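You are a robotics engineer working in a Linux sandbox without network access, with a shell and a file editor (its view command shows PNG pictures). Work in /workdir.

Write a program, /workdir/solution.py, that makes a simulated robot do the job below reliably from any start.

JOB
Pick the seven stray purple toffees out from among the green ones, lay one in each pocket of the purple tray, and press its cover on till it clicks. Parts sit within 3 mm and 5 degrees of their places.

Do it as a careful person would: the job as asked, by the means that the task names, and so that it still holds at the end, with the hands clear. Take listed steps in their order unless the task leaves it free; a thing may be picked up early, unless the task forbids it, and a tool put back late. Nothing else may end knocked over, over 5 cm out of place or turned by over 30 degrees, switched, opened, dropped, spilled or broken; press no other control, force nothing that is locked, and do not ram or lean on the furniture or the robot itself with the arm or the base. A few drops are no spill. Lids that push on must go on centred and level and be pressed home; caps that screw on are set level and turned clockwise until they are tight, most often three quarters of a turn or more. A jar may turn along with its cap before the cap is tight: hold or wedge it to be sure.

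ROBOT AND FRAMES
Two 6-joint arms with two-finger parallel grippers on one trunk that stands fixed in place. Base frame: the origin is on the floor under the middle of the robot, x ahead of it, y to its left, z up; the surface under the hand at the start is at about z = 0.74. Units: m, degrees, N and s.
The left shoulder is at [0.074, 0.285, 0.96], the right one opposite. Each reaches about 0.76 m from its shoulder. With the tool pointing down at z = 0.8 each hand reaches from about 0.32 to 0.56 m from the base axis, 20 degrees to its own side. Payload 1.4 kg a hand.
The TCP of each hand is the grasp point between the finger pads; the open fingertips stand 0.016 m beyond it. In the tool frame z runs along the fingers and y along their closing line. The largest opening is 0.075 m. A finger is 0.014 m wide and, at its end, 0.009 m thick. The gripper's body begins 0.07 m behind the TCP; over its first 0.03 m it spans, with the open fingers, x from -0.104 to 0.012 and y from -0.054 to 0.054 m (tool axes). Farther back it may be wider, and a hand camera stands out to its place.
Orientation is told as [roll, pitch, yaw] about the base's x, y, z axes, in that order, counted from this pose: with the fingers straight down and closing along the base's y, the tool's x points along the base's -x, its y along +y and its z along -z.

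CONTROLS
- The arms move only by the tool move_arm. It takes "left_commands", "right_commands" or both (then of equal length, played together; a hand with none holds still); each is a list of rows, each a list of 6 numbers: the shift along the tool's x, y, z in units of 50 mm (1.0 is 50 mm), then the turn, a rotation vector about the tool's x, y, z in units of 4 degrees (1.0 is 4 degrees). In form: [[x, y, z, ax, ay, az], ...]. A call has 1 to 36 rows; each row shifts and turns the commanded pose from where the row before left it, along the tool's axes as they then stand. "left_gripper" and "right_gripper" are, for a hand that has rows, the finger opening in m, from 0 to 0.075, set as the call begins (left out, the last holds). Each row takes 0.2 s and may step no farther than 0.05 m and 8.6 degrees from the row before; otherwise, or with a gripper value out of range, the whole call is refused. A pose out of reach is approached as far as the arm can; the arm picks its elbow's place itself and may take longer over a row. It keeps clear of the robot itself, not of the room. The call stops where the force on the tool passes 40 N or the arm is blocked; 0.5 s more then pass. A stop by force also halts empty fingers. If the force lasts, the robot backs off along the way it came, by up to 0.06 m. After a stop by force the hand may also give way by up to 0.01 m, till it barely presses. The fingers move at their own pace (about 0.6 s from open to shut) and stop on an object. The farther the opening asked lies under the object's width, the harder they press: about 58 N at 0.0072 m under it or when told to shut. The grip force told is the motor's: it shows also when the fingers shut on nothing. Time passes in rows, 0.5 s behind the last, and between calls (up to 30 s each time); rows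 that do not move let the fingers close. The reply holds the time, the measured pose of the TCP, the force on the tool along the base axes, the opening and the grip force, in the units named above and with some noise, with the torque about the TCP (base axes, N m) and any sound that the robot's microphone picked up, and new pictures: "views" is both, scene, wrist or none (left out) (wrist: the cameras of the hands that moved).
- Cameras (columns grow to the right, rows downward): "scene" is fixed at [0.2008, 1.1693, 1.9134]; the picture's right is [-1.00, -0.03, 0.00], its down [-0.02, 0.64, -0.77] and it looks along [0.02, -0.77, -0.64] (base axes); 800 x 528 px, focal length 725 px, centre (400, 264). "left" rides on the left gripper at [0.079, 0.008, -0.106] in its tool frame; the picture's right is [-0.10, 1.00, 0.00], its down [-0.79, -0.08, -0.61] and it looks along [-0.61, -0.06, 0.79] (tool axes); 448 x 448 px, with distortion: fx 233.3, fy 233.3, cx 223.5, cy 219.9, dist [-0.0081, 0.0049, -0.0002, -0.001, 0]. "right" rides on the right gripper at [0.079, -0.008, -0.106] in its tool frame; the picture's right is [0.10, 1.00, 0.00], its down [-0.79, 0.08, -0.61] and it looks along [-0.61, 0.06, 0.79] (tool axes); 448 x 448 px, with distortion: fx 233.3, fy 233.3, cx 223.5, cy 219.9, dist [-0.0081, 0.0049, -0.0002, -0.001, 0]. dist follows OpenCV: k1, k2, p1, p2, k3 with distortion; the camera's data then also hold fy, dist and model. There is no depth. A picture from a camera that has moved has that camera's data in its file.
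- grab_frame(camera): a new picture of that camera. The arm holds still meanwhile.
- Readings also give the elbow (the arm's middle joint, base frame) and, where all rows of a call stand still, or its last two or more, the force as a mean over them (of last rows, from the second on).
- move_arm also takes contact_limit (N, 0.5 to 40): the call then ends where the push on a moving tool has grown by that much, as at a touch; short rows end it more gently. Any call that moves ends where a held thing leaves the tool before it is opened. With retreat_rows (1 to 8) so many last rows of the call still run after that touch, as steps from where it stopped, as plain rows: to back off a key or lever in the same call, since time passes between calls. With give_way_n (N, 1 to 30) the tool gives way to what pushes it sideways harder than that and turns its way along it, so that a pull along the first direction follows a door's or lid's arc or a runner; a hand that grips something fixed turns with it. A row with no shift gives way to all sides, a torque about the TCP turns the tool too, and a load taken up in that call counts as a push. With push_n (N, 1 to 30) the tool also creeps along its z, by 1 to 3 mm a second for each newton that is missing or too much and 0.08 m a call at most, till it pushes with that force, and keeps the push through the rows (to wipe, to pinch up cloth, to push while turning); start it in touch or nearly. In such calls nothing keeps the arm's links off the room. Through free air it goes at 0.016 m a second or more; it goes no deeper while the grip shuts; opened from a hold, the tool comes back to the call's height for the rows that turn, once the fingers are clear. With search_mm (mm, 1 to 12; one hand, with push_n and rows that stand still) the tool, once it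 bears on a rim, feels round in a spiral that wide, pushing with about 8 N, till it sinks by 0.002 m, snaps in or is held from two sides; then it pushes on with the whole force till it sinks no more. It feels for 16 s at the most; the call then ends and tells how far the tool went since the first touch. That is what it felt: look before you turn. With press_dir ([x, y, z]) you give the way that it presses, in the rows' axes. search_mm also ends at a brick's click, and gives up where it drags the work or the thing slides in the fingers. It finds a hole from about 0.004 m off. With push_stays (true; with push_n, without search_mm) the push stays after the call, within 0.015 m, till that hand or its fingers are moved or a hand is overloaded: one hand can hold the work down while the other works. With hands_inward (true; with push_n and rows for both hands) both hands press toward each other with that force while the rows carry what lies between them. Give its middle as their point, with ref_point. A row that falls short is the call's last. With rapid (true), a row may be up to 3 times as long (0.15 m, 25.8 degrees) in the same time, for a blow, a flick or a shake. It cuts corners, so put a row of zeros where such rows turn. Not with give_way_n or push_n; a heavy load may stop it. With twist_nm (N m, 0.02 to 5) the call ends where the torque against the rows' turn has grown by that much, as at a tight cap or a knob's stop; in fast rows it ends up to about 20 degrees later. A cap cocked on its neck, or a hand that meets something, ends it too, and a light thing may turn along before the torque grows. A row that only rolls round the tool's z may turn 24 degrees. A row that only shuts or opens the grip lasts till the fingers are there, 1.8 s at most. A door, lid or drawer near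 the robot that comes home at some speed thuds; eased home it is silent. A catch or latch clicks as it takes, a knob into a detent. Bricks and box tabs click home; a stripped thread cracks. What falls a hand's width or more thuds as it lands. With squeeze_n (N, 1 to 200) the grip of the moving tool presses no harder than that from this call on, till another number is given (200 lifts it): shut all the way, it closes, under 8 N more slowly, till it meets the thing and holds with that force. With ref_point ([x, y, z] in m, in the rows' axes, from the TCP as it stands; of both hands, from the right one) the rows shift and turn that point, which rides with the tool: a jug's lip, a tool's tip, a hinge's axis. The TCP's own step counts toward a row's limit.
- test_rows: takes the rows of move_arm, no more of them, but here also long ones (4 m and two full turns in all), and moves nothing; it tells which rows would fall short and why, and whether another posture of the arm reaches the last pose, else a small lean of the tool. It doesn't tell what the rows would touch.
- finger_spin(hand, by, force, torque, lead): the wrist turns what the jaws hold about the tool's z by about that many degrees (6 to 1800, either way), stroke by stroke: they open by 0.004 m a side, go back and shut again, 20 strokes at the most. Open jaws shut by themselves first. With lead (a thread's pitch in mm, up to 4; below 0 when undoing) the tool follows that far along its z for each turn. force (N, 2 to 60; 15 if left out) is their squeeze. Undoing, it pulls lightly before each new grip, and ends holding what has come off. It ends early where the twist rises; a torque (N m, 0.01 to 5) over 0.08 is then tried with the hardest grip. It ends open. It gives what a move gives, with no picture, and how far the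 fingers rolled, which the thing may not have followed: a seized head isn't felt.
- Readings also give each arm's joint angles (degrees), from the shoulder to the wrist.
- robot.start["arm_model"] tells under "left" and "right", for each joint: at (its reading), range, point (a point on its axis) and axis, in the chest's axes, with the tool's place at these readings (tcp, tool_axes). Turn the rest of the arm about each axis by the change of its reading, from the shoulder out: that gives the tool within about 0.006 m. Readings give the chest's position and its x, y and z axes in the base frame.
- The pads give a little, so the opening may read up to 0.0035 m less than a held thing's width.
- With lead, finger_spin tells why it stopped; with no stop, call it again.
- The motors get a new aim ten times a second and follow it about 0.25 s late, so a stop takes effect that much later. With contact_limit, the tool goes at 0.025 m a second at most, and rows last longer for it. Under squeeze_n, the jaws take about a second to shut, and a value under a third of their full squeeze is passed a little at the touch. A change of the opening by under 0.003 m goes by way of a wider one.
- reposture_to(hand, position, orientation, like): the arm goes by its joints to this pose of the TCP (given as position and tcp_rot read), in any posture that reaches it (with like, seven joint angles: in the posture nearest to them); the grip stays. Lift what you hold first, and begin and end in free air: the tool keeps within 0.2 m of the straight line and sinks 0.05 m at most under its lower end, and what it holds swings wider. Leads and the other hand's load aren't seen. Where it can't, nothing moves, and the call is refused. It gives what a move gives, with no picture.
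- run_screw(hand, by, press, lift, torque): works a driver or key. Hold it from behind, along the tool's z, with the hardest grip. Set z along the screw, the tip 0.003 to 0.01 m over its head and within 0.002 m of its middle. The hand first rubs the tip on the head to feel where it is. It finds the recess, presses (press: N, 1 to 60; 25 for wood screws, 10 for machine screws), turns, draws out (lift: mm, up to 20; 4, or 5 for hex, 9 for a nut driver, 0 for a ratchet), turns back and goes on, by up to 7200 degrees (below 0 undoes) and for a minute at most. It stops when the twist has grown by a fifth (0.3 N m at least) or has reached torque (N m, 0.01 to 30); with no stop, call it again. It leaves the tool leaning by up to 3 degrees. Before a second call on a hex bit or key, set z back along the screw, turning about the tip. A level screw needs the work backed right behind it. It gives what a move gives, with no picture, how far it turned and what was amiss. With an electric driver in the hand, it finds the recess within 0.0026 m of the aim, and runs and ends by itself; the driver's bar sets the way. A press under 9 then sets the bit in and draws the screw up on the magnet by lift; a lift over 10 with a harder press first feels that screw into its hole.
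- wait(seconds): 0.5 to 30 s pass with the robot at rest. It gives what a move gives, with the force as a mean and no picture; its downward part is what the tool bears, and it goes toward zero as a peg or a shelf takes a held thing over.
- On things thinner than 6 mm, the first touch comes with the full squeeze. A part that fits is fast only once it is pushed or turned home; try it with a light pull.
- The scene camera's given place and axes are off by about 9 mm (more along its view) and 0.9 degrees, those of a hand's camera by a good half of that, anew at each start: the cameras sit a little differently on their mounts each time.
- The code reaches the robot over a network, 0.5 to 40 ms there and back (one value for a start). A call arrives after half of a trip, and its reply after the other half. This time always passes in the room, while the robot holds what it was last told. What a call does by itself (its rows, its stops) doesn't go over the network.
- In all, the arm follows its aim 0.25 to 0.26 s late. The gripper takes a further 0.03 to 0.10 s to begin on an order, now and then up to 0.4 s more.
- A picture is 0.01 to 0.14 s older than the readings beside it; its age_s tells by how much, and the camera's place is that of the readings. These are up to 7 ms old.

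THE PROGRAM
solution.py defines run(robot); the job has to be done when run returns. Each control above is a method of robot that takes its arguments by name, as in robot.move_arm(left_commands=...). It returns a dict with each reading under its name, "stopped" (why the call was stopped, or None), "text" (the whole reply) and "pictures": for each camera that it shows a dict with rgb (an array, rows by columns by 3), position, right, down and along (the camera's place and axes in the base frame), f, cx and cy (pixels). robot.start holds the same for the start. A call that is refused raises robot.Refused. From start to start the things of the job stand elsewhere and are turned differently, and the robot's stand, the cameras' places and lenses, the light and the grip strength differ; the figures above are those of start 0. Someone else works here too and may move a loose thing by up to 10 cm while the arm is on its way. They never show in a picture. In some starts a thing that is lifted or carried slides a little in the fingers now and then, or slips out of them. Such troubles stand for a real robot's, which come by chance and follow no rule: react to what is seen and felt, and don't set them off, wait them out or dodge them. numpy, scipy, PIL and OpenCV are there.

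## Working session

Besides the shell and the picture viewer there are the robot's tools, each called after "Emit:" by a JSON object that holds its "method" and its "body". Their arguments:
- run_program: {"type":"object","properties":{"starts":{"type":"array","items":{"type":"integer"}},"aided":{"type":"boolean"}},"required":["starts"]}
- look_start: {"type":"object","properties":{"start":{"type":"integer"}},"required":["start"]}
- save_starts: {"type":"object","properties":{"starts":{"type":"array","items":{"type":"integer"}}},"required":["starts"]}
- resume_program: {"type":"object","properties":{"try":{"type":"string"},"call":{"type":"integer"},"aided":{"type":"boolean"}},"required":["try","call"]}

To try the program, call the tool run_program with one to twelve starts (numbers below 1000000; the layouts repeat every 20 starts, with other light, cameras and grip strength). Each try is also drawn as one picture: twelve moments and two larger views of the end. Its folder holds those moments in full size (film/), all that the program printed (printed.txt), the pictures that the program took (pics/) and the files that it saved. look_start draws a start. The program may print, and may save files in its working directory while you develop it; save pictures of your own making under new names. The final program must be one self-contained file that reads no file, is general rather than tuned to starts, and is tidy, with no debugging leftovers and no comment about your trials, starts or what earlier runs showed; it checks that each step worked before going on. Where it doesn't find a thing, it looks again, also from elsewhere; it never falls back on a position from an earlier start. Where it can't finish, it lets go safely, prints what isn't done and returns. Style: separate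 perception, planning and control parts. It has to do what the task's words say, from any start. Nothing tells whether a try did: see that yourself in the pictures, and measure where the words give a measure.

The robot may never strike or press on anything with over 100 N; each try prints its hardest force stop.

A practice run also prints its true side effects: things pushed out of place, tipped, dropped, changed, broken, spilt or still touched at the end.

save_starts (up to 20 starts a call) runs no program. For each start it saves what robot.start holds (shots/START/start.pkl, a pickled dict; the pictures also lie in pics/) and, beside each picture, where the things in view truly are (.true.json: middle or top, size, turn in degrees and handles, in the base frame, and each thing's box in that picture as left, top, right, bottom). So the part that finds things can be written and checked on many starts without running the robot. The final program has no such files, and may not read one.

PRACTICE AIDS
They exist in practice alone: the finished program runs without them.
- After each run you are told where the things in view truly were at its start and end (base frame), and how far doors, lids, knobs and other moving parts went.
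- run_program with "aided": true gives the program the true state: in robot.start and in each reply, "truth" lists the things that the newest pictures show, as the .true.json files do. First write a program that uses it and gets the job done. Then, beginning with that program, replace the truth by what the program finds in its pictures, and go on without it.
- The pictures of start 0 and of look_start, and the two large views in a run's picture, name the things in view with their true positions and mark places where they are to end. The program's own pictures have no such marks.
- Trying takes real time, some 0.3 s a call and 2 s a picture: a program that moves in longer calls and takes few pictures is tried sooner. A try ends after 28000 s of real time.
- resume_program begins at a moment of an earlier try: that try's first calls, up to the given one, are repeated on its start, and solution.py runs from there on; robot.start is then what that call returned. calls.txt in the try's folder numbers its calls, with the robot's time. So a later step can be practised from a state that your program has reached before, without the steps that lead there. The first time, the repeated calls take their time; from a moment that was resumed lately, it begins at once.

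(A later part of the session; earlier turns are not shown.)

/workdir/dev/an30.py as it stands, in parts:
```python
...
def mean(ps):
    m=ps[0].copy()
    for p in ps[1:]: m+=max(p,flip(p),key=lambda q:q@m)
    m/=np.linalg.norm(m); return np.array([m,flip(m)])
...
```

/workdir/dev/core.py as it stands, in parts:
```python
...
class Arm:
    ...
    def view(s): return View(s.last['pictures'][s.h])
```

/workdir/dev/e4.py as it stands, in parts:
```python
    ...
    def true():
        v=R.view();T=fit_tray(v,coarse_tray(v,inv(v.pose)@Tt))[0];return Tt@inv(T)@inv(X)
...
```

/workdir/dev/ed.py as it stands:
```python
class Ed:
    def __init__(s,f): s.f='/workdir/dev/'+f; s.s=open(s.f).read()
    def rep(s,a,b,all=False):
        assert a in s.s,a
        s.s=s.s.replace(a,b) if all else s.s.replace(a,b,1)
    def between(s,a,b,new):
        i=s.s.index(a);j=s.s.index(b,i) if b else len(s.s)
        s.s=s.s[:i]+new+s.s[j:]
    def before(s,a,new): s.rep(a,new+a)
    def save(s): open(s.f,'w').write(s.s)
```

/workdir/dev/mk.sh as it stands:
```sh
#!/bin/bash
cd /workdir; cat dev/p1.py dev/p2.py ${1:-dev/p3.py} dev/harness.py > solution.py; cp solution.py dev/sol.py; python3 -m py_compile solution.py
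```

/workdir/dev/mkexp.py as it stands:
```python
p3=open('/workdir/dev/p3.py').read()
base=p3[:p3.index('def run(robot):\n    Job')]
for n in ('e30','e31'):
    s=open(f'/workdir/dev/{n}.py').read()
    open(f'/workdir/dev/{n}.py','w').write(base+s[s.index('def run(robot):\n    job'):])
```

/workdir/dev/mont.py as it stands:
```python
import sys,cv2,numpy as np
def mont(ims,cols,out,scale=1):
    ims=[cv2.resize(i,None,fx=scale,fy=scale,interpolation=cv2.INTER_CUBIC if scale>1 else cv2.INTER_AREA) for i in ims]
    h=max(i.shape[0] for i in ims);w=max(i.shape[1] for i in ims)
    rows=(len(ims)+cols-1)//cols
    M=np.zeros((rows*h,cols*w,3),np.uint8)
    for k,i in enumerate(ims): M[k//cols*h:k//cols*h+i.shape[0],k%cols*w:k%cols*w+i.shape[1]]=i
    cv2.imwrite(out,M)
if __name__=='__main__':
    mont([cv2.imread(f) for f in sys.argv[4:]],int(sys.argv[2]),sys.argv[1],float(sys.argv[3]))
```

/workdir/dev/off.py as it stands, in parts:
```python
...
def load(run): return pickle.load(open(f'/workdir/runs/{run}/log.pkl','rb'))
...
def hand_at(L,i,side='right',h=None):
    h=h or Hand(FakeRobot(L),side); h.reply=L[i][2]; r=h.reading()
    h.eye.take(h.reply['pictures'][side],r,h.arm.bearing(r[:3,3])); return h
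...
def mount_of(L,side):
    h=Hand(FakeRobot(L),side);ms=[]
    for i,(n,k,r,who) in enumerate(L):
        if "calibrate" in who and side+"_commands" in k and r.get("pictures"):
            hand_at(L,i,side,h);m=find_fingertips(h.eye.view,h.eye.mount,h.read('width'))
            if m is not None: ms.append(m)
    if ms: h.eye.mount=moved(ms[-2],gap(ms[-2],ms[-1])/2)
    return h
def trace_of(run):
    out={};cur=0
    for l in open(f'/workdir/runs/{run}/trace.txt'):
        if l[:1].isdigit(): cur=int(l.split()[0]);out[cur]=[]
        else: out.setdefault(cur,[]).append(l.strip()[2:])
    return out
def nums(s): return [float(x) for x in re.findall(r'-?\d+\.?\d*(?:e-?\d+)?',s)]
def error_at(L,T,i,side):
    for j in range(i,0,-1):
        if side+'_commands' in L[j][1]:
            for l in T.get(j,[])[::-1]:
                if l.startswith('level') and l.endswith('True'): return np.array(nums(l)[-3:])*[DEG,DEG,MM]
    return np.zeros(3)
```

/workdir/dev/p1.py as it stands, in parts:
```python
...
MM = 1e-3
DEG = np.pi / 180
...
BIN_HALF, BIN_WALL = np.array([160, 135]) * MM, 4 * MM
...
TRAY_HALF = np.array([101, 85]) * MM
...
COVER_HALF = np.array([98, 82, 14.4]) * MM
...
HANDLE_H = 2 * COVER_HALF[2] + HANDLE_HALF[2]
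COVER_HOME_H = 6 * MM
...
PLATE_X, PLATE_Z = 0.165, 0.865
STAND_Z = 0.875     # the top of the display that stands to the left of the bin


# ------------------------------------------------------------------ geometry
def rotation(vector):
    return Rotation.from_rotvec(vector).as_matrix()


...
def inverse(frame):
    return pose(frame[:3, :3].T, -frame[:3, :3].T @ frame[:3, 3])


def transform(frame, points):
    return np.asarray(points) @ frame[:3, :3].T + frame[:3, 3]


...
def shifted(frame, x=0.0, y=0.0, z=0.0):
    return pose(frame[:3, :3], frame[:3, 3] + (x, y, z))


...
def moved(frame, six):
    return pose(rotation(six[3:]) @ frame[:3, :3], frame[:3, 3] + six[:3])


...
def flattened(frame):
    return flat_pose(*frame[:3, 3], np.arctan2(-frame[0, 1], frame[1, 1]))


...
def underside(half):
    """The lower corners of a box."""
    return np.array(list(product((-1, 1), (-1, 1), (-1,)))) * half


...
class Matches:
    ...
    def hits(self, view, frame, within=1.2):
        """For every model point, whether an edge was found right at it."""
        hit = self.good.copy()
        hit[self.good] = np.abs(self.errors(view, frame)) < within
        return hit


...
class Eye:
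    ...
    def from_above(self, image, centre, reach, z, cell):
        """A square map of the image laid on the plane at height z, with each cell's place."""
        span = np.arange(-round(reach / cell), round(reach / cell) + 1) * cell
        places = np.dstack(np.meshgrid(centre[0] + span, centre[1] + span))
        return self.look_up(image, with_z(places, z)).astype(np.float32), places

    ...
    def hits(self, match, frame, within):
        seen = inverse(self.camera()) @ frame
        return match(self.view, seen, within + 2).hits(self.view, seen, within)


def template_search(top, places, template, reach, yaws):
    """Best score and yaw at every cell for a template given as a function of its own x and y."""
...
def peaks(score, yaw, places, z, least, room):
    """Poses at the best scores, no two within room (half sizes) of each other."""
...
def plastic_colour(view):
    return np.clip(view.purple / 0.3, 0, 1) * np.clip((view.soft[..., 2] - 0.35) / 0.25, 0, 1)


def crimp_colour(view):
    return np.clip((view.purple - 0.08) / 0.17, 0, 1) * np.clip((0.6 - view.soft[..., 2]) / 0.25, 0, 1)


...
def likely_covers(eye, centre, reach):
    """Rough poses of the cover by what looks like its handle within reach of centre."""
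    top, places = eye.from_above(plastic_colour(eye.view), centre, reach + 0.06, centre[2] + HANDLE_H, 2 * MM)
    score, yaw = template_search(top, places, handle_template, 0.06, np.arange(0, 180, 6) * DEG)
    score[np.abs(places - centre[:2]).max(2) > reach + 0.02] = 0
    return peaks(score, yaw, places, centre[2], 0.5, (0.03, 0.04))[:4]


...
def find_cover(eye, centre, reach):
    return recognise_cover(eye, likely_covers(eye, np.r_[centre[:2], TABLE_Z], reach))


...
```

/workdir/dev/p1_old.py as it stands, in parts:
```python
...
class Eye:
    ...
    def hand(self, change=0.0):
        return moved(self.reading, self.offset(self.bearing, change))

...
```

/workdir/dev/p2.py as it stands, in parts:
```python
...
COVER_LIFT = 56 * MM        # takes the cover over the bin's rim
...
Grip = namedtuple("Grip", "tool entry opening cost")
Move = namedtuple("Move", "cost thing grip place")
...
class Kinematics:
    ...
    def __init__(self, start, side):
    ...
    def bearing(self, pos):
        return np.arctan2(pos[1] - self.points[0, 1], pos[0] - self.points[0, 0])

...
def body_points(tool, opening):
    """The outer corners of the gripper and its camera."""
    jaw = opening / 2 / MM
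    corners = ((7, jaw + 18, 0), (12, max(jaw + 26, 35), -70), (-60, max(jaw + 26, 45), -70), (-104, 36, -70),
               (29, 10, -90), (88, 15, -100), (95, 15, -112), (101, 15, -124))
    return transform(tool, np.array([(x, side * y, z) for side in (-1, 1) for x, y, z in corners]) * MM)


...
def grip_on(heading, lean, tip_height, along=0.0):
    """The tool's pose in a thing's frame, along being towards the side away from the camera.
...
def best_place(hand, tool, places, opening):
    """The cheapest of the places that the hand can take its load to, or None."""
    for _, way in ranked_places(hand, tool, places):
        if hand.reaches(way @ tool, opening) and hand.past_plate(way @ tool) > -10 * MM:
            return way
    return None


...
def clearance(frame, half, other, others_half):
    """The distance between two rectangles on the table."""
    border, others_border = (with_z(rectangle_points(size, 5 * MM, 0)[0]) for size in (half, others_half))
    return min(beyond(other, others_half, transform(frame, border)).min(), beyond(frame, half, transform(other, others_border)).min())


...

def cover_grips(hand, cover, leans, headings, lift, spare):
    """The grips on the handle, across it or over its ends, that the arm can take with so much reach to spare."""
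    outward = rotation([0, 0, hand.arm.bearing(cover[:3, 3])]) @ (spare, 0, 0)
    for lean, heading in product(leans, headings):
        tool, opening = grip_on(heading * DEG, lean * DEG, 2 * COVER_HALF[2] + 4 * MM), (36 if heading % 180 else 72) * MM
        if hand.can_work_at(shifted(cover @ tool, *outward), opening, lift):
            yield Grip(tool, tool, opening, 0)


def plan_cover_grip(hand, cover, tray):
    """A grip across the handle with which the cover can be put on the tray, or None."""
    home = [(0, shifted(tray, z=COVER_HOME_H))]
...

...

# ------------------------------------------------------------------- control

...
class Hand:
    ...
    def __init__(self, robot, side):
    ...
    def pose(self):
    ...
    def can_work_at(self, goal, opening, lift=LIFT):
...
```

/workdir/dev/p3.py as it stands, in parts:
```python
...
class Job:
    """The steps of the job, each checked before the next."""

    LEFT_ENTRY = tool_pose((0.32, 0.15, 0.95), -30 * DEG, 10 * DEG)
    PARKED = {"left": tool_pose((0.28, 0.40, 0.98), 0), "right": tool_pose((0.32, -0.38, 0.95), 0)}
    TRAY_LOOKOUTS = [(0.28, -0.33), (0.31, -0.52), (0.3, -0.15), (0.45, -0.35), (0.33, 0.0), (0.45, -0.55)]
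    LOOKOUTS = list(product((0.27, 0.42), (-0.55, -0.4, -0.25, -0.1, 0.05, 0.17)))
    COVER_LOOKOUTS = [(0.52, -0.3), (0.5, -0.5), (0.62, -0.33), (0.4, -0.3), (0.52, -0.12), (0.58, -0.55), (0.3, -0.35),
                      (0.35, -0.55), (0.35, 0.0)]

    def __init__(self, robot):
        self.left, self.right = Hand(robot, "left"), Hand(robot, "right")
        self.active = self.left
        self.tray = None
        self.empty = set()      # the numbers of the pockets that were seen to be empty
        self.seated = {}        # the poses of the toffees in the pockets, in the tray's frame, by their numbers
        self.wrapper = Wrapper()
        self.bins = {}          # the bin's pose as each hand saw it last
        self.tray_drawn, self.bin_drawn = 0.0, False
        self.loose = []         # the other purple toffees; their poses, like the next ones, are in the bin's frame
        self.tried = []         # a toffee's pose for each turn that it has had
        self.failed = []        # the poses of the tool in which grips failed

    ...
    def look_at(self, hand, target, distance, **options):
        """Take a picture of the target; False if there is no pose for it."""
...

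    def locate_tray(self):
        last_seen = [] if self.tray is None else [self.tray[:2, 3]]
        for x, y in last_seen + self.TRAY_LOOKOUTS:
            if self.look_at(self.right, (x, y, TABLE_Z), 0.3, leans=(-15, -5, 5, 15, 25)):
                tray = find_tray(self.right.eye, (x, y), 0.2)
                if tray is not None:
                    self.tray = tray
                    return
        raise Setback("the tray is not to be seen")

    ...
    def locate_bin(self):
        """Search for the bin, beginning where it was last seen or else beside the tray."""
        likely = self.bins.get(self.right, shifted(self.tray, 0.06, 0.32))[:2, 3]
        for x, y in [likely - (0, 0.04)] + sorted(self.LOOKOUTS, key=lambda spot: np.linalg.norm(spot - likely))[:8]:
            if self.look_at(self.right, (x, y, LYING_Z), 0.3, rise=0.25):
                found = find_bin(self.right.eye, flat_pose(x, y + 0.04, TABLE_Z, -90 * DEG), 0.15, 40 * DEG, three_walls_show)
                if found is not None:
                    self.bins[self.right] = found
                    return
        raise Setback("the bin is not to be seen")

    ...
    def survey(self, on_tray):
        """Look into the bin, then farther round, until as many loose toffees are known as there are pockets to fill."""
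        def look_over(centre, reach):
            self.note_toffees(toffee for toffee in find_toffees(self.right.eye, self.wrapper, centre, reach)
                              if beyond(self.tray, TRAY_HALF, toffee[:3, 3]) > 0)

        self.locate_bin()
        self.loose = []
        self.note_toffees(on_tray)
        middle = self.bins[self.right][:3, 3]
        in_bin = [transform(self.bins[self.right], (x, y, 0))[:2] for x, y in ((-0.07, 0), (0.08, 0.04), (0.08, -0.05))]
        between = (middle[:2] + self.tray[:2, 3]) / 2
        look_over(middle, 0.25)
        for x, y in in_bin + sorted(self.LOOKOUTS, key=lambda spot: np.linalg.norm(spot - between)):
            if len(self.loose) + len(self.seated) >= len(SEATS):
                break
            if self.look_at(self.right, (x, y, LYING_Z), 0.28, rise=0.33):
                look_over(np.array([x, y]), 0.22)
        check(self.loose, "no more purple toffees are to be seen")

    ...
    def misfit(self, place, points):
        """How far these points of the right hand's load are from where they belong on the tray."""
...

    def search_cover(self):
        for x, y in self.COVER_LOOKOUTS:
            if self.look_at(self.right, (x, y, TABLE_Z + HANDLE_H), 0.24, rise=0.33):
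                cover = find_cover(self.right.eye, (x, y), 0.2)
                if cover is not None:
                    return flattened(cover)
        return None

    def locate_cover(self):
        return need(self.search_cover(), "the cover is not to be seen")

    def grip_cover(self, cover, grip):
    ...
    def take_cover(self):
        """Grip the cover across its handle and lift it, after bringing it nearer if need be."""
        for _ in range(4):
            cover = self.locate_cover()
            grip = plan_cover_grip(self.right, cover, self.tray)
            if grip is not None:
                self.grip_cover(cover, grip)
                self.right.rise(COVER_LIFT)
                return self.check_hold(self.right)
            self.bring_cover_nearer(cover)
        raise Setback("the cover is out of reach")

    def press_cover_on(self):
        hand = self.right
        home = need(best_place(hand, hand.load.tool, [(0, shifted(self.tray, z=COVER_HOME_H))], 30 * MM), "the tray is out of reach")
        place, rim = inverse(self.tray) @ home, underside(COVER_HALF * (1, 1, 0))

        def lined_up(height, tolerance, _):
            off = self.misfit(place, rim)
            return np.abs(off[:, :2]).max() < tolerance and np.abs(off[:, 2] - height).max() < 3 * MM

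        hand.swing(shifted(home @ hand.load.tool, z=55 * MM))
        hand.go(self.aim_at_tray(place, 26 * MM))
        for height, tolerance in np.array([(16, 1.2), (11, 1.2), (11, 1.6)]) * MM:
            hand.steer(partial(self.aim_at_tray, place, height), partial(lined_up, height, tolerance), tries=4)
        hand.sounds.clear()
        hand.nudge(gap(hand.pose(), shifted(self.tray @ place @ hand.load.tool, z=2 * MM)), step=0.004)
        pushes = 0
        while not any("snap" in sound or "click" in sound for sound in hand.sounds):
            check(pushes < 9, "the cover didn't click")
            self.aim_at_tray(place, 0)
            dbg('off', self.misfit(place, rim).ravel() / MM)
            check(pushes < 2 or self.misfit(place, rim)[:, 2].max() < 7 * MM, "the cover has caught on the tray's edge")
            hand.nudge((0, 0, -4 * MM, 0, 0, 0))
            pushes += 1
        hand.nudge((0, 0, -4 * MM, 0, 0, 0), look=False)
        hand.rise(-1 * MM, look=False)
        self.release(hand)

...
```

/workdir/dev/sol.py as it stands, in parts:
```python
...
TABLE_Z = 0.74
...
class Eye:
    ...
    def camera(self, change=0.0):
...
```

View /workdir/tmp/a.png

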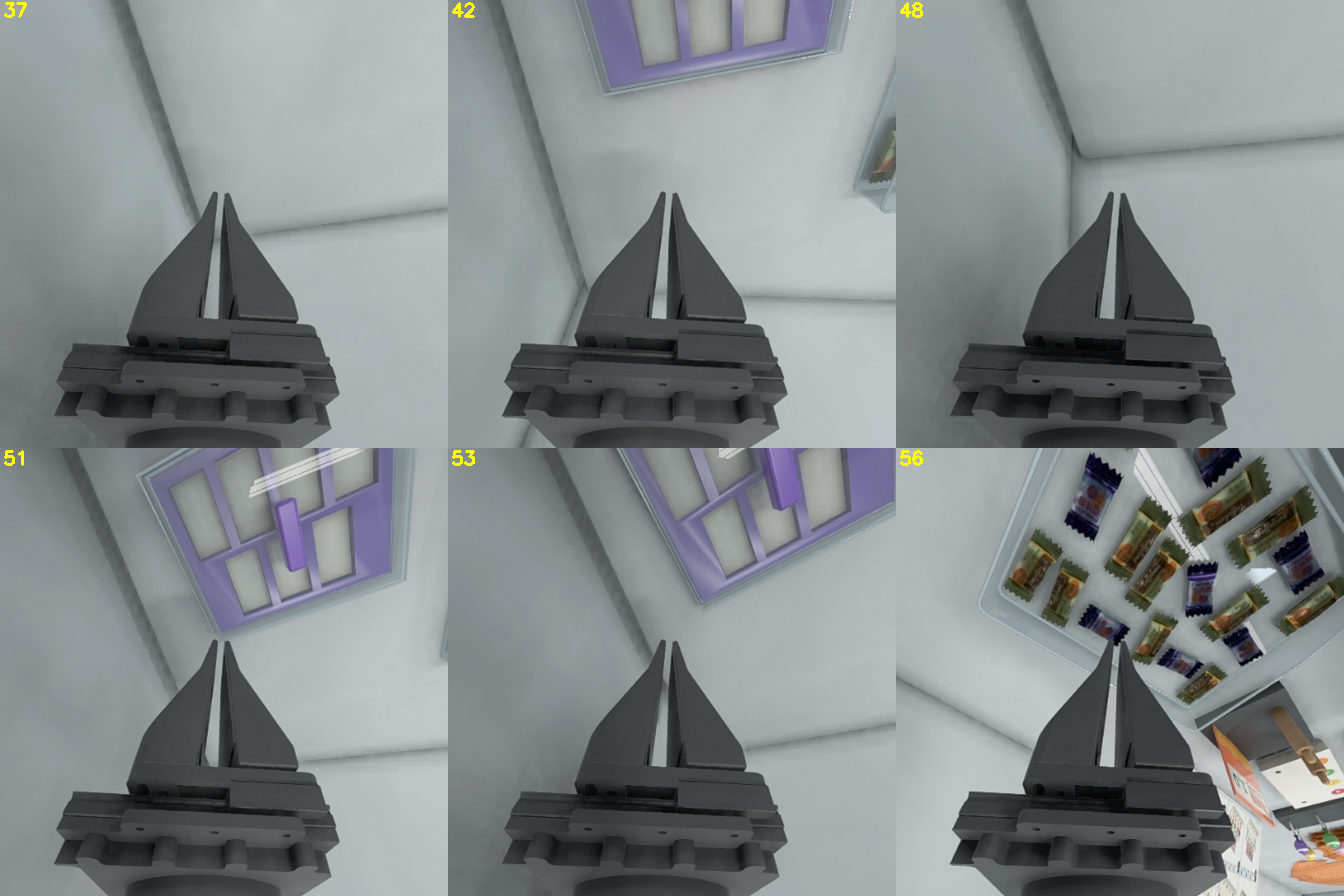

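```bash
cd /workdir/dev; cat > an50.py <<'E'
from off import *
import json,glob
sol.dbg=lambda *a:None
L=load('026_start0');T=trace_of('026_start0');h=mount_of(L,'right')
def back(h,px,z=TABLE_Z):
    v=h.eye.view;C=h.eye.camera();d=C[:3,:3]@np.r_[(np.array(px)-v.centre)/v.focal,1];return C[:3,3]+d*(z-C[2,3])/d[2]
h.eye.error=error_at(L,T,37,'right')
hand_at(L,37,'right',h);print(back(h,(130,20)),back(h,(185,190)),back(h,(400,212)))
hand_at(L,48,'right',h);print(back(h,(130,20)),back(h,(180,150)),back(h,(400,138)))
ims=[]
for run,i in (('026_start0',51),('026_start9',49),('026_start7',None)):
    L=load(run);h=mount_of(L,'right')
    if i is None: continue
    hand_at(L,i,'right',h);p=h.eye.view.purple
    ims+= [(h.eye.view.rgb[...,::-1]*200).clip(0,255).astype('uint8'),cv2.applyColorMap((p*255).clip(0,255).astype('uint8'),cv2.COLORMAP_JET)]
mont(ims,2,'/workdir/tmp/a.png')
for s in range(20):
    out=[]
    for f in glob.glob(f'/workdir/shots/{s}/pics/*.true.json'):
        d=json.load(open(f))
        for t in (d if isinstance(d,list) else d.get('things',d)):
            if t['name'] in('lollipop sign','stand post','tasting tray','tray cover','stand base'): out.append((t['name'],tuple(t['centre'][:2])))
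    print(s,sorted(set(out)))
E
python3 an50.py; cd ..; grep -h "work_with>swing r" runs/02[1-3]*/trace.txt | grep "\-0.3[78]" | awk '{print $11,$12,$13}' | tr -d 'F[],' | awk '{n++; if ($2>m) m=$2; s+=$2} END{print n,m,s/n}'; grep -B3 -A1 "left the tool" runs/026_start[45]/trace.txt | cut -c1-200; grep -B6 -m1 "recover" runs/026_start4/trace.txt | cut -c1-200
```

```text
[ 0.41 -0.46  0.74] [ 0.59 -0.46  0.74] [ 0.68 -0.14  0.74]
[ 0.54 -0.47  0.74] [ 0.68 -0.46  0.74] [ 0.68 -0.19  0.74]
0 [('tasting tray', (0.266, -0.291)), ('tray cover', (0.484, -0.272))]
1 [('lollipop sign', (0.385, 0.34)), ('stand base', (0.318, 0.565)), ('stand post', (0.293, 0.305)), ('stand post', (0.293, 0.375)), ('tasting tray', (0.253, -0.243)), ('tray cover', (0.461, -0.261))]
2 [('lollipop sign', (0.385, 0.34)), ('stand base', (0.318, 0.565)), ('stand post', (0.293, 0.305)), ('stand post', (0.293, 0.375)), ('tasting tray', (0.268, -0.294)), ('tray cover', (0.507, -0.297))]
3 [('tasting tray', (0.241, -0.348)), ('tray cover', (0.511, -0.36))]
4 [('tasting tray', (0.242, -0.272)), ('tray cover', (0.501, -0.298))]
5 [('tasting tray', (0.242, -0.296)), ('tray cover', (0.538, -0.272))]
6 [('lollipop sign', (0.385, 0.34)), ('stand base', (0.318, 0.565)), ('stand post', (0.293, 0.305)), ('stand post', (0.293, 0.375)), ('tasting tray', (0.239, -0.283)), ('tray cover', (0.464, -0.334))]
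7 [('stand post', (0.343, 0.055)), ('stand post', (0.343, 0.125)), ('tasting tray', (0.335, -0.53)), ('tray cover', (0.602, -0.401))]
8 [('tasting tray', (0.25, -0.301)), ('tray cover', (0.513, -0.289))]
9 [('lollipop sign', (0.385, 0.34)), ('stand base', (0.318, 0.565)), ('stand post', (0.293, 0.305)), ('stand post', (0.293, 0.375)), ('tasting tray', (0.238, -0.232)), ('tray cover', (0.504, -0.283))]
10 [('tasting tray', (0.23, -0.278)), ('tray cover', (0.527, -0.282))]
11 [('lollipop sign', (0.435, 0.09)), ('stand post', (0.343, 0.055)), ('stand post', (0.343, 0.125)), ('tasting tray', (0.277, -0.496)), ('tray cover', (0.498, -0.56))]
12 [('tasting tray', (0.283, -0.283)), ('tray cover', (0.576, -0.266))]
13 [('tasting tray', (0.246, -0.289)), ('tray cover', (0.506, -0.282))]
14 [('tasting tray', (0.267, -0.292)), ('tray cover', (0.518, -0.296))]
15 [('tasting tray', (0.287, -0.291)), ('tray cover', (0.551, -0.258))]
16 [('tasting tray', (0.24, -0.27)), ('tray cover', (0.443, -0.309))]
17 [('tasting tray', (0.236, -0.256)), ('tray cover', (0.459, -0.303))]
18 [('tasting tray', (0.261, -0.305)), ('tray cover', (0.505, -0.257))]
19 [('lollipop sign', (0.385, 0.34)), ('stand base', (0.318, 0.565)), ('stand post', (0.293, 0.305)), ('stand post', (0.293, 0.375)), ('tasting tray', (0.256, -0.275)), ('tray cover', (0.5, -0.277))]
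55 2.3 -0.123636
runs/026_start4/trace.txt-   # steer [-0.64 -0.2  -0.95 -0.1   0.33 -0.39]
runs/026_start4/trace.txt-59 88.5 persist>take_cover>grip_cover>grip r [0.257, -0.2633, 0.8041] [0.3, 9.9, -7.3] F[-0.2, 0.7, 3.0] w0.0156 g40.4  
runs/026_start4/trace.txt-   # cover [ 258.14 -262.91  752.2 ] [-0.29  0.88] 81.58 0.59
runs/026_start4/trace.txt:60 90.8 persist>take_cover>rise r [0.2554, -0.263, 0.8542] [0.5, 10.1, -7.5] F[0.0, 0.3, 0.9] w0.0 g0.1 stopped in row 3 (right hand): the held thing left the tool; the comma
runs/026_start4/trace.txt-61 91.5 persist>take_cover>rise r [0.2553, -0.2629, 0.8544] [0.5, 10.1, -7.4] F[0.0, -0.4, -0.4] w0.0 g0.0  
--
runs/026_start5/trace.txt-   # steer [-1.5   1.91  1.15  0.19  0.09  0.24]
runs/026_start5/trace.txt-25 40.8 persist>drop>take_cover>grip_cover>grip r [0.5381, -0.2717, 0.788] [-2.8, 9.2, -107.5] F[1.2, -0.7, 0.9] w0.0155 g42.1  
runs/026_start5/trace.txt-   # cover [ 540.03 -269.16  736.94] [-0.57 -1.3 ] 163.12 0.7
runs/026_start5/trace.txt:27 43.8 persist>drop>take_cover>rise r [0.5358, -0.2711, 0.8372] [-3.7, 8.9, -107.7] F[0.6, 0.0, 0.8] w0.0 g0.0 stopped in row 1 (right hand): the held thing left the tool; t
runs/026_start5/trace.txt-28 44.5 persist>drop>take_cover>rise r [0.5357, -0.2711, 0.8373] [-3.7, 8.9, -107.7] F[1.0, 0.0, 0.2] w0.0 g0.1  
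--
runs/026_start5/trace.txt-47 73.3 persist>drop>swing r [0.2532, -0.2926, 0.8511] [1.2, 6.9, 11.8] F[2.3, -0.5, -0.5] w0.0154 g43.2  
runs/026_start5/trace.txt-   # cover held 0.33 [-0.22  1.66 -1.75  0.1   0.3  -0.51] 0.51
runs/026_start5/trace.txt-   # level match_tray 1 [ 239.3  -296.79  740.  ] -76.04 160 370 [-1.68 -2.91 -2.87] True
runs/026_start5/trace.txt:49 76.4 persist>drop>go r [0.2909, -0.271, 0.8266] [0.6, 10.5, 14.6] F[0.3, -1.2, -0.6] w0.0001 g41.1 stopped in row 1 (right hand): the held thing left the tool; the command
runs/026_start5/trace.txt-50 77.2 persist>drop>go r [0.2907, -0.2711, 0.8266] [0.5, 10.6, 14.6] F[-0.5, 0.1, -0.3] w0.0001 g40.5  
```

View /workdir/tmp/a.png

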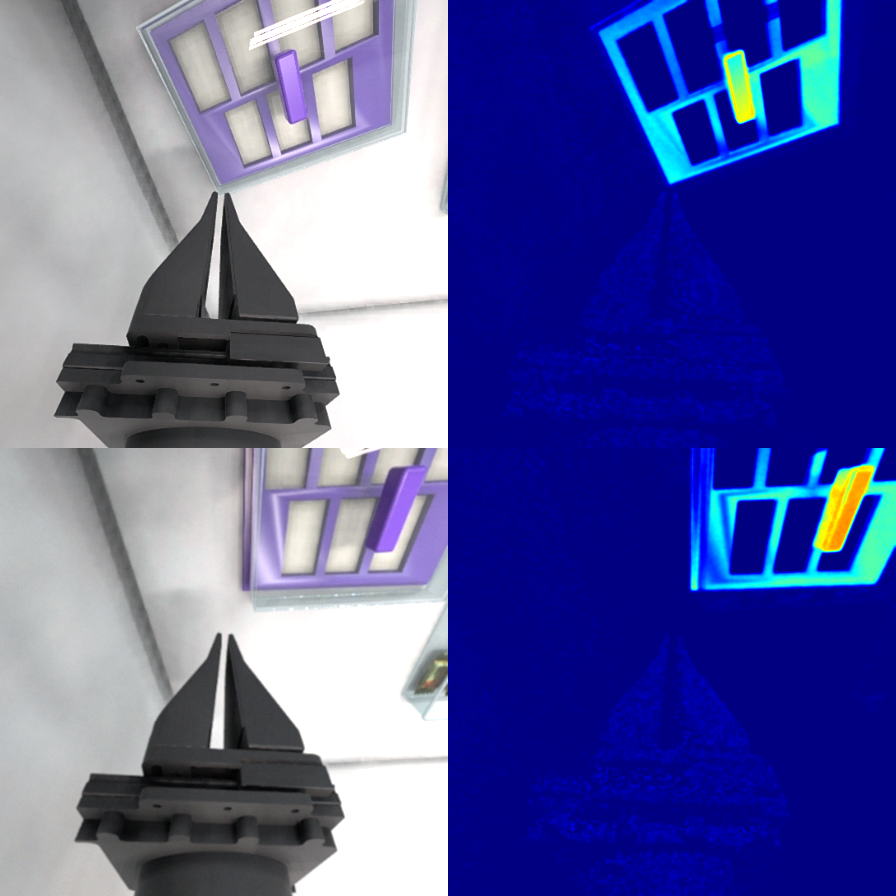

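```bash
cd /workdir/dev; cat > e_wall.py <<'E'
from ed import Ed
e=Ed('p1.py')
e.rep('''STAND_Z = 0.875     # the top of the display that stands to the left of the bin
''','''STAND_Z = 0.875     # the top of the display that stands to the left of the bin
FREE_X, FREE_Y = 0.66, -0.44    # the walls ahead and on the right stand beyond these lines
''')
e.rep('''def crimp_colour(view):''','''def handle_colour(view):
    """The handle's full purple; the tray's is paled where it shows through the cover."""
    return np.clip(view.purple / 0.55, 0, 1) ** 2 * plastic_colour(view)


def crimp_colour(view):''')
e.rep('''eye.from_above(plastic_colour(eye.view), centre, reach + 0.06,''','''eye.from_above(handle_colour(eye.view), centre, reach + 0.06,''')
e.rep('''peaks(score, yaw, places, centre[2], 0.5, (0.03, 0.04))[:4]''','''peaks(score, yaw, places, centre[2], 0.35, (0.03, 0.04))[:4]''')
e.save()
e=Ed('p2.py')
e.between('def cover_grips(','# ------------------------------------------------------------------- control','''COVER_RIM = underside(COVER_HALF * (1, 1, 0))


def overhang(points, cover):
    """How far the points stand out towards the walls, beyond the cover and the room that is known to be free."""
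    rim = transform(cover, COVER_RIM)
    return max(points[:, 0].max() - max(FREE_X, *rim[:, 0]), min(FREE_Y, *rim[:, 1]) - points[:, 1].min(), 0)


def cover_grips(hand, cover, leans, headings, lift, spare):
    """The grips on the handle, across it or over its ends, that the arm can take with so much reach to spare."""
    outward = rotation([0, 0, hand.arm.bearing(cover[:3, 3])]) @ (spare, 0, 0)
    for lean, heading in product(leans, headings):
        tool, opening = grip_on(heading * DEG, lean * DEG, 2 * COVER_HALF[2] + 4 * MM), (36 if heading % 180 else 72) * MM
        if hand.can_work_at(shifted(cover @ tool, *outward), opening, lift):
            yield Grip(tool, tool, opening, overhang(body_points(cover @ tool, opening), cover))


def closing_grips(hand, cover, tray):
    """The grips across the handle with which the cover can be put on the tray."""
    home = [(0, shifted(tray, z=COVER_HOME_H))]
    for spare in (20 * MM, 4 * MM):
        for grip in cover_grips(hand, cover, (-8, 0, 6, 12, 18, 24), (90, -90), COVER_LIFT, spare):
            if best_place(hand, grip.tool, home, grip.opening) is not None:
                yield grip


def plan_cover_relay(hand, cover, tray, bin_pose):
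    """A short move of the cover over the bare table to where there is a grip for putting it on, or None."""
    def has_room(place, room):
        return (clearance(place, COVER_HALF[:2], tray, TRAY_HALF) > room and clearance(place, COVER_HALF[:2], bin_pose, BIN_HALF) > room
                and overhang(transform(place, COVER_RIM), cover) < 2 * MM)

    grips = sorted((grip for spare in (15 * MM, 0, -20 * MM) for headings in ((90, -90), (0, 180))
                    for grip in cover_grips(hand, cover, (0, 10, 20, 28, 36, 44), headings, 30 * MM, spare)), key=lambda grip: grip.cost)
    outward = rotation([0, 0, hand.arm.bearing(cover[:3, 3])])
    ways = product((0, -30, -60, -90, -120, -150), (0, 30, -30, 60, -60), (0, 25, -25, 50, -50, 75, -75))
    for out, aside, turn in sorted(ways, key=np.linalg.norm) if grips else ():
        way = np.r_[outward @ (out * MM, aside * MM, 0), 0, 0, turn * DEG]
        place = moved(cover, way)
        if (all(has_room(moved(cover, way * share), room) for share, room in ((0.33, 0), (0.66, 3 * MM), (1, 10 * MM)))
                and all(any(closing_grips(hand, shifted(place, *outward[:, 0] * off), tray)) for off in (15 * MM, -10 * MM))):
            for grip in grips:
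                if hand.can_work_at(place @ grip.tool, grip.opening, 30 * MM):
                    return Move(0, cover, grip, place)
    return None


''')
e.save()
e=Ed('p3.py')
e.between('    TRAY_LOOKOUTS =','\n    def __init__(self, robot):','''    TRAY_LOOKOUTS = [(0.28, -0.33), (0.3, -0.15), (0.43, -0.33), (0.3, -0.5), (0.43, -0.5)]
''')
e.between('    def locate_tray(self):','            if self.look_at(self.right, (x, y, TABLE_Z), 0.3','''    def lookouts(self, near):
        """Spots all over the table, nearest first. They end at the tray, since a wall may stand close to its right."""
        spots = product((0.27, 0.42), self.tray[1, 3] + np.array([0, 0.15, 0.3, 0.45]))
        return sorted(spots, key=lambda spot: np.linalg.norm(spot - near))

    def locate_tray(self):
        for x, y in self.TRAY_LOOKOUTS if self.tray is None else [self.tray[:2, 3]] + self.lookouts(self.tray[:2, 3])[:3]:
''')
e.rep('''sorted(self.LOOKOUTS, key=lambda spot: np.linalg.norm(spot - likely))[:8]''','''self.lookouts(likely)''')
e.rep('''sorted(self.LOOKOUTS, key=lambda spot: np.linalg.norm(spot - between))''','''self.lookouts(between)''')
e.between('    def search_cover(self):','    def locate_cover','''    def search_cover(self):
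        """Look for the cover beyond the tray, then on the tray, then farther round."""
        tray_x, tray_y = self.tray[:2, 3]
        for x, y in ((0.52, tray_y), (tray_x, tray_y), (0.4, tray_y), (0.52, tray_y + 0.17), (0.6, tray_y), (0.35, tray_y + 0.25)):
            if self.look_at(self.right, (x, y, TABLE_Z + HANDLE_H), 0.24, rise=0.33):
                cover = find_cover(self.right.eye, (x, y), 0.2)
                if cover is not None:
                    return flattened(cover)
        return None

''')
e.rep('''grip = plan_cover_grip(self.right, cover, self.tray)''','''grip = min(closing_grips(self.right, cover, self.tray), key=lambda grip: grip.cost, default=None)''')
e.rep('''        place, rim = inverse(self.tray) @ home, underside(COVER_HALF * (1, 1, 0))
''','''        place = inverse(self.tray) @ home
''')
e.rep('self.misfit(place, rim)','self.misfit(place, COVER_RIM)',all=True)
e.save()
E
python3 e_wall.py; ./mk.sh; grep -n "underside" p?.py; cat > an51.py <<'E'
from off import *
import glob,os
sol.dbg=lambda *a:None
for run in sorted(os.path.basename(p) for p in glob.glob('/workdir/runs/02[56]_*')):
    L=load(run);T=trace_of(run);h=mount_of(L,'right');n=0
    for i in sorted(T):
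        if 'search_cover' in L[i][3] and any(l.startswith('cover [') for l in T[i]):
            old=nums([l for l in T[i] if l.startswith('cover [')][0])
            h.eye.error=error_at(L,T,i,'right');hand_at(L,i,'right',h)
            p=h.pose()[:3,3];c=np.array([p[0]+.01,p[1]])
            if old[0]==0 and not p[0]<.33: continue
            n+=1
            if n>5: break
            top,places=h.eye.from_above(handle_colour(h.eye.view),c,.26,TABLE_Z+HANDLE_H,2*MM)
            sc,_=template_search(top,places,handle_template,.06,np.arange(0,180,6)*DEG)
            lk=likely_covers(h.eye,np.r_[c,TABLE_Z],.2);f=find_cover(h.eye,c,.2)
            print(run,i,p.round(2),'old',old[:3],'new',None if f is None else f[:3,3]/MM,'score %.2f'%sc.max(),len(lk),None if f is None else 'hits %.2f'%h.eye.hits(match_cover,f,1.2).mean())
E
python3 an51.py
```

```text
p1.py:135:def underside(half):
p2.py:7:TIP_ABOVE_BASE = 3.5 * MM   # how far the fingertips stay above a toffee's underside
p2.py:316:COVER_RIM = underside(COVER_HALF * (1, 1, 0))
025_start10 15 [ 0.5  -0.3   0.89] old [524.74, -281.88, 734.52] new [ 524.74 -281.89  734.52] score 0.96 1 hits 0.89
025_start10 17 [ 0.5  -0.3   0.89] old [524.7, -281.9, 734.63] new [ 524.7  -281.91  734.62] score 0.96 1 hits 0.86
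025_start10 27 [ 0.5  -0.3   0.89] old [524.62, -282.25, 734.64] new [ 524.62 -282.25  734.64] score 0.96 1 hits 0.88
025_start10 38 [ 0.5  -0.3   0.89] old [524.66, -282.35, 734.71] new [ 524.66 -282.35  734.71] score 0.97 1 hits 0.87
025_start11 16 [ 0.48 -0.49  0.89] old [499.16, -557.64, 741.51] new [ 499.15 -557.64  741.5 ] score 1.00 1 hits 0.84
025_start11 20 [ 0.48 -0.49  0.89] old [499.04, -558.02, 741.63] new [ 499.03 -558.02  741.63] score 1.00 1 hits 0.84
025_start11 51 [ 0.5  -0.3   0.88] old [576.0, -494.96, 740.06] new [ 575.99 -494.96  740.05] score 0.98 1 hits 0.70
025_start11 85 [ 0.48 -0.49  0.89] old [493.33, -528.89, 739.64] new [ 493.32 -528.89  739.63] score 1.00 1 hits 0.81
025_start12 12 [ 0.51 -0.3   0.89] old [579.64, -267.75, 733.46] new [ 579.65 -267.74  733.47] score 0.98 1 hits 0.84
025_start12 14 [ 0.51 -0.3   0.89] old [579.47, -267.72, 733.56] new [ 579.48 -267.72  733.57] score 0.99 1 hits 0.83
025_start12 43 [ 0.51 -0.3   0.88] old [606.08, -280.14, 734.52] new [ 606.1  -280.13  734.53] score 0.83 1 hits 0.82
025_start12 80 [ 0.51 -0.3   0.88] old [578.71, -275.77, 735.52] new [ 578.71 -275.77  735.54] score 0.99 1 hits 0.75
025_start15 13 [ 0.49 -0.3   0.91] old [544.61, -256.75, 735.09] new [ 544.61 -256.73  735.09] score 1.00 1 hits 0.87
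025_start15 15 [ 0.49 -0.3   0.91] old [544.6, -256.78, 735.15] new [ 544.6  -256.77  735.15] score 1.00 1 hits 0.88
025_start15 36 [ 0.49 -0.3   0.9 ] old [545.39, -257.47, 735.45] new [ 545.39 -257.45  735.45] score 1.00 1 hits 0.85
025_start15 67 [ 0.49 -0.3   0.9 ] old [549.7, -253.31, 735.4] new [ 549.71 -253.3   735.4 ] score 1.00 1 hits 0.87
025_start18 15 [ 0.51 -0.3   0.89] old [503.84, -261.72, 731.99] new [ 503.83 -261.72  731.99] score 0.99 1 hits 0.81
025_start18 17 [ 0.51 -0.3   0.89] old [503.93, -261.7, 732.09] new [ 503.92 -261.71  732.09] score 0.99 1 hits 0.78
025_start18 24 [ 0.51 -0.3   0.89] old [570.09, -223.29, 735.37] new [ 570.08 -223.29  735.36] score 1.00 1 hits 0.77
025_start18 56 [ 0.52 -0.3   0.9 ] old [579.54, -228.8, 735.72] new [ 579.53 -228.8   735.71] score 1.00 1 hits 0.73
025_start18 88 [ 0.52 -0.3   0.9 ] old [571.94, -231.43, 735.0] new [ 571.92 -231.43  734.99] score 0.99 1 hits 0.84
025_start2 13 [ 0.52 -0.3   0.91] old [509.6, -295.82, 738.27] new [ 509.6  -295.83  738.27] score 0.96 1 hits 0.82
025_start2 15 [ 0.52 -0.3   0.91] old [509.38, -295.86, 738.28] new [ 509.39 -295.87  738.28] score 0.96 1 hits 0.81
025_start2 36 [ 0.52 -0.3   0.91] old [581.65, -257.48, 737.54] new [ 581.66 -257.49  737.54] score 0.95 1 hits 0.78
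025_start2 61 [ 0.52 -0.3   0.91] old [550.34, -255.33, 737.45] new [ 550.35 -255.33  737.45] score 0.94 1 hits 0.88
025_start3 15 [ 0.5  -0.3   0.89] old [509.37, -362.25, 735.93] new [ 507.77 -360.6   737.19] score 0.99 1 hits 0.82
025_start3 17 [ 0.5  -0.3   0.89] old [509.34, -362.18, 735.77] new [ 507.75 -360.53  737.03] score 1.00 1 hits 0.80
025_start3 47 [ 0.51 -0.3   0.9 ] old [600.24, -310.41, 754.84] new [ 599.07 -309.71  756.48] score 0.80 1 hits 0.78
025_start3 52 [ 0.5  -0.3   0.89] old [576.65, -308.39, 735.51] new [ 575.55 -307.36  737.21] score 0.95 1 hits 0.88
025_start3 74 [ 0.51 -0.3   0.89] old [546.85, -337.6, 735.24] new [ 545.38 -336.27  736.74] score 0.99 1 hits 0.81
025_start5 13 [ 0.49 -0.3   0.9 ] old [537.94, -272.35, 732.07] new [ 537.96 -272.35  732.07] score 1.00 1 hits 0.79
025_start5 15 [ 0.49 -0.3   0.9 ] old [538.06, -272.4, 731.93] new [ 538.06 -272.39  731.94] score 1.00 1 hits 0.79
025_start5 44 [ 0.49 -0.3   0.9 ] old [580.51, -261.4, 732.44] new [ 580.52 -261.39  732.46] score 1.00 1 hits 0.70
025_start5 73 [ 0.49 -0.3   0.9 ] old [552.66, -263.12, 732.64] new [ 552.67 -263.12  732.65] score 1.00 1 hits 0.78
025_start7 13 [ 0.5  -0.29  0.9 ] old [599.06, -405.09, 739.38] new [ 599.07 -405.08  739.37] score 0.96 1 hits 0.88
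025_start7 15 [ 0.5  -0.29  0.9 ] old [599.07, -405.14, 739.34] new [ 599.08 -405.13  739.34] score 0.96 1 hits 0.88
025_start7 47 [ 0.54 -0.31  0.86] old [631.36, -444.99, 739.64] new [ 631.36 -444.98  739.64] score 0.95 3 hits 0.87
025_start7 58 [ 0.54 -0.31  0.86] old [631.28, -444.67, 739.55] new [ 631.29 -444.66  739.55] score 0.95 2 hits 0.88
025_start7 71 [ 0.54 -0.31  0.86] old [631.34, -445.03, 739.36] new [ 631.35 -445.02  739.36] score 0.95 3 hits 0.87
025_start8 13 [ 0.5 -0.3  0.9] old [513.95, -288.69, 733.39] new [ 513.94 -288.7   733.39] score 1.00 1 hits 0.74
025_start8 15 [ 0.5 -0.3  0.9] old [514.06, -288.65, 733.24] new [ 514.04 -288.65  733.24] score 1.00 1 hits 0.74
025_start8 37 [ 0.5  -0.3   0.89] old [575.0, -288.78, 735.02] new [ 574.99 -288.78  735.01] score 0.93 1 hits 0.84
026_start0 13 [ 0.49 -0.3   0.9 ] old [485.29, -275.25, 732.42] new [ 485.3  -275.26  732.42] score 0.93 1 hits 0.68
026_start0 51 [ 0.3  -0.35  0.9 ] old [0.0, 0.0, 0.0] new [ 264.93 -289.01  743.22] score 0.83 3 hits 0.61
026_start0 53 [ 0.32 -0.39  0.91] old [0.0, 0.0, 0.0] new [ 260.93 -290.24  742.63] score 0.76 2 hits 0.41
026_start0 73 [ 0.3  -0.35  0.9 ] old [0.0, 0.0, 0.0] new [ 264.61 -288.85  742.84] score 0.84 3 hits 0.67
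026_start0 76 [ 0.31 -0.39  0.92] old [0.0, 0.0, 0.0] new [ 264.51 -289.06  743.34] score 0.83 2 hits 0.58
026_start13 14 [ 0.5 -0.3  0.9] old [506.66, -287.04, 736.65] new [ 507.08 -286.96  736.41] score 0.99 1 hits 0.79
026_start13 51 [ 0.31 -0.35  0.89] old [265.23, -276.86, 739.63] new [ 264.31 -283.49  745.06] score 0.87 3 hits 0.66
026_start16 13 [ 0.5 -0.3  0.9] old [440.71, -307.18, 739.74] new [ 440.76 -307.27  739.75] score 0.93 1 hits 0.58
026_start16 52 [ 0.3  -0.36  0.9 ] old [303.52, -239.43, 742.5] new [ 303.46 -239.48  742.44] score 0.84 4 hits 0.54
026_start19 12 [ 0.49 -0.3   0.9 ] old [501.32, -278.51, 737.67] new [ 501.33 -278.51  737.67] score 1.00 1 hits 0.75
026_start19 16 [ 0.49 -0.3   0.9 ] old [545.45, -348.54, 739.4] new [ 545.45 -348.54  739.4 ] score 0.98 1 hits 0.84
026_start19 53 [ 0.3  -0.36  0.91] old [266.92, -269.69, 748.4] new [ 266.92 -269.69  748.42] score 0.87 2 hits 0.52
026_start4 14 [ 0.51 -0.3   0.9 ] old [500.86, -297.29, 734.79] new [ 500.87 -297.29  734.79] score 0.99 1 hits 0.77
026_start4 50 [ 0.31 -0.35  0.9 ] old [256.71, -259.4, 746.04] new [ 256.7  -259.4   746.05] score 0.86 2 hits 0.54
026_start4 79 [ 0.31 -0.35  0.9 ] old [257.19, -259.83, 746.4] new [ 257.18 -259.83  746.41] score 0.85 2 hits 0.53
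026_start5 13 [ 0.49 -0.3   0.9 ] old [537.58, -271.33, 732.21] new [ 537.58 -271.33  732.22] score 1.00 1 hits 0.78
026_start5 31 [ 0.49 -0.3   0.9 ] old [532.16, -272.8, 732.22] new [ 532.16 -272.79  732.22] score 0.99 1 hits 0.78
026_start5 72 [ 0.3  -0.36  0.9 ] old [290.21, -269.9, 745.91] new [ 290.21 -269.89  745.91] score 0.93 3 hits 0.71
026_start7 12 [ 0.5  -0.29  0.9 ] old [599.09, -405.03, 738.93] new [ 599.08 -405.03  738.92] score 0.96 1 hits 0.89
026_start7 50 [ 0.3  -0.35  0.9 ] old [0.0, 0.0, 0.0] new [ 318.79 -535.97  747.43] score 0.86 4 hits 0.56
026_start7 72 [ 0.3  -0.35  0.9 ] old [0.0, 0.0, 0.0] new [ 318.79 -536.42  747.27] score 0.85 4 hits 0.54
026_start7 74 [ 0.35 -0.55  0.9 ] old [326.6, -532.74, 747.51] new [ 326.6  -532.73  747.51] score 0.62 3 hits 0.53
026_start9 12 [ 0.5  -0.3   0.89] old [502.67, -283.38, 738.91] new [ 502.66 -283.38  738.91] score 0.96 1 hits 0.79
026_start9 49 [ 0.3  -0.35  0.89] old [0.0, 0.0, 0.0] new None score 0.89 2 None
026_start9 51 [ 0.31 -0.39  0.91] old [0.0, 0.0, 0.0] new None score 0.66 2 None
026_start9 71 [ 0.3  -0.36  0.89] old [0.0, 0.0, 0.0] new None score 0.89 2 None
026_start9 73 [ 0.31 -0.39  0.91] old [0.0, 0.0, 0.0] new None score 0.60 2 None
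```

```bash
cd /workdir/dev; python3 mkexp.py; ./mk.sh dev/e31.py; rm -rf ../runs/025_*/log.pkl ../runs/026_*/pics
```

```text
(no output)
```

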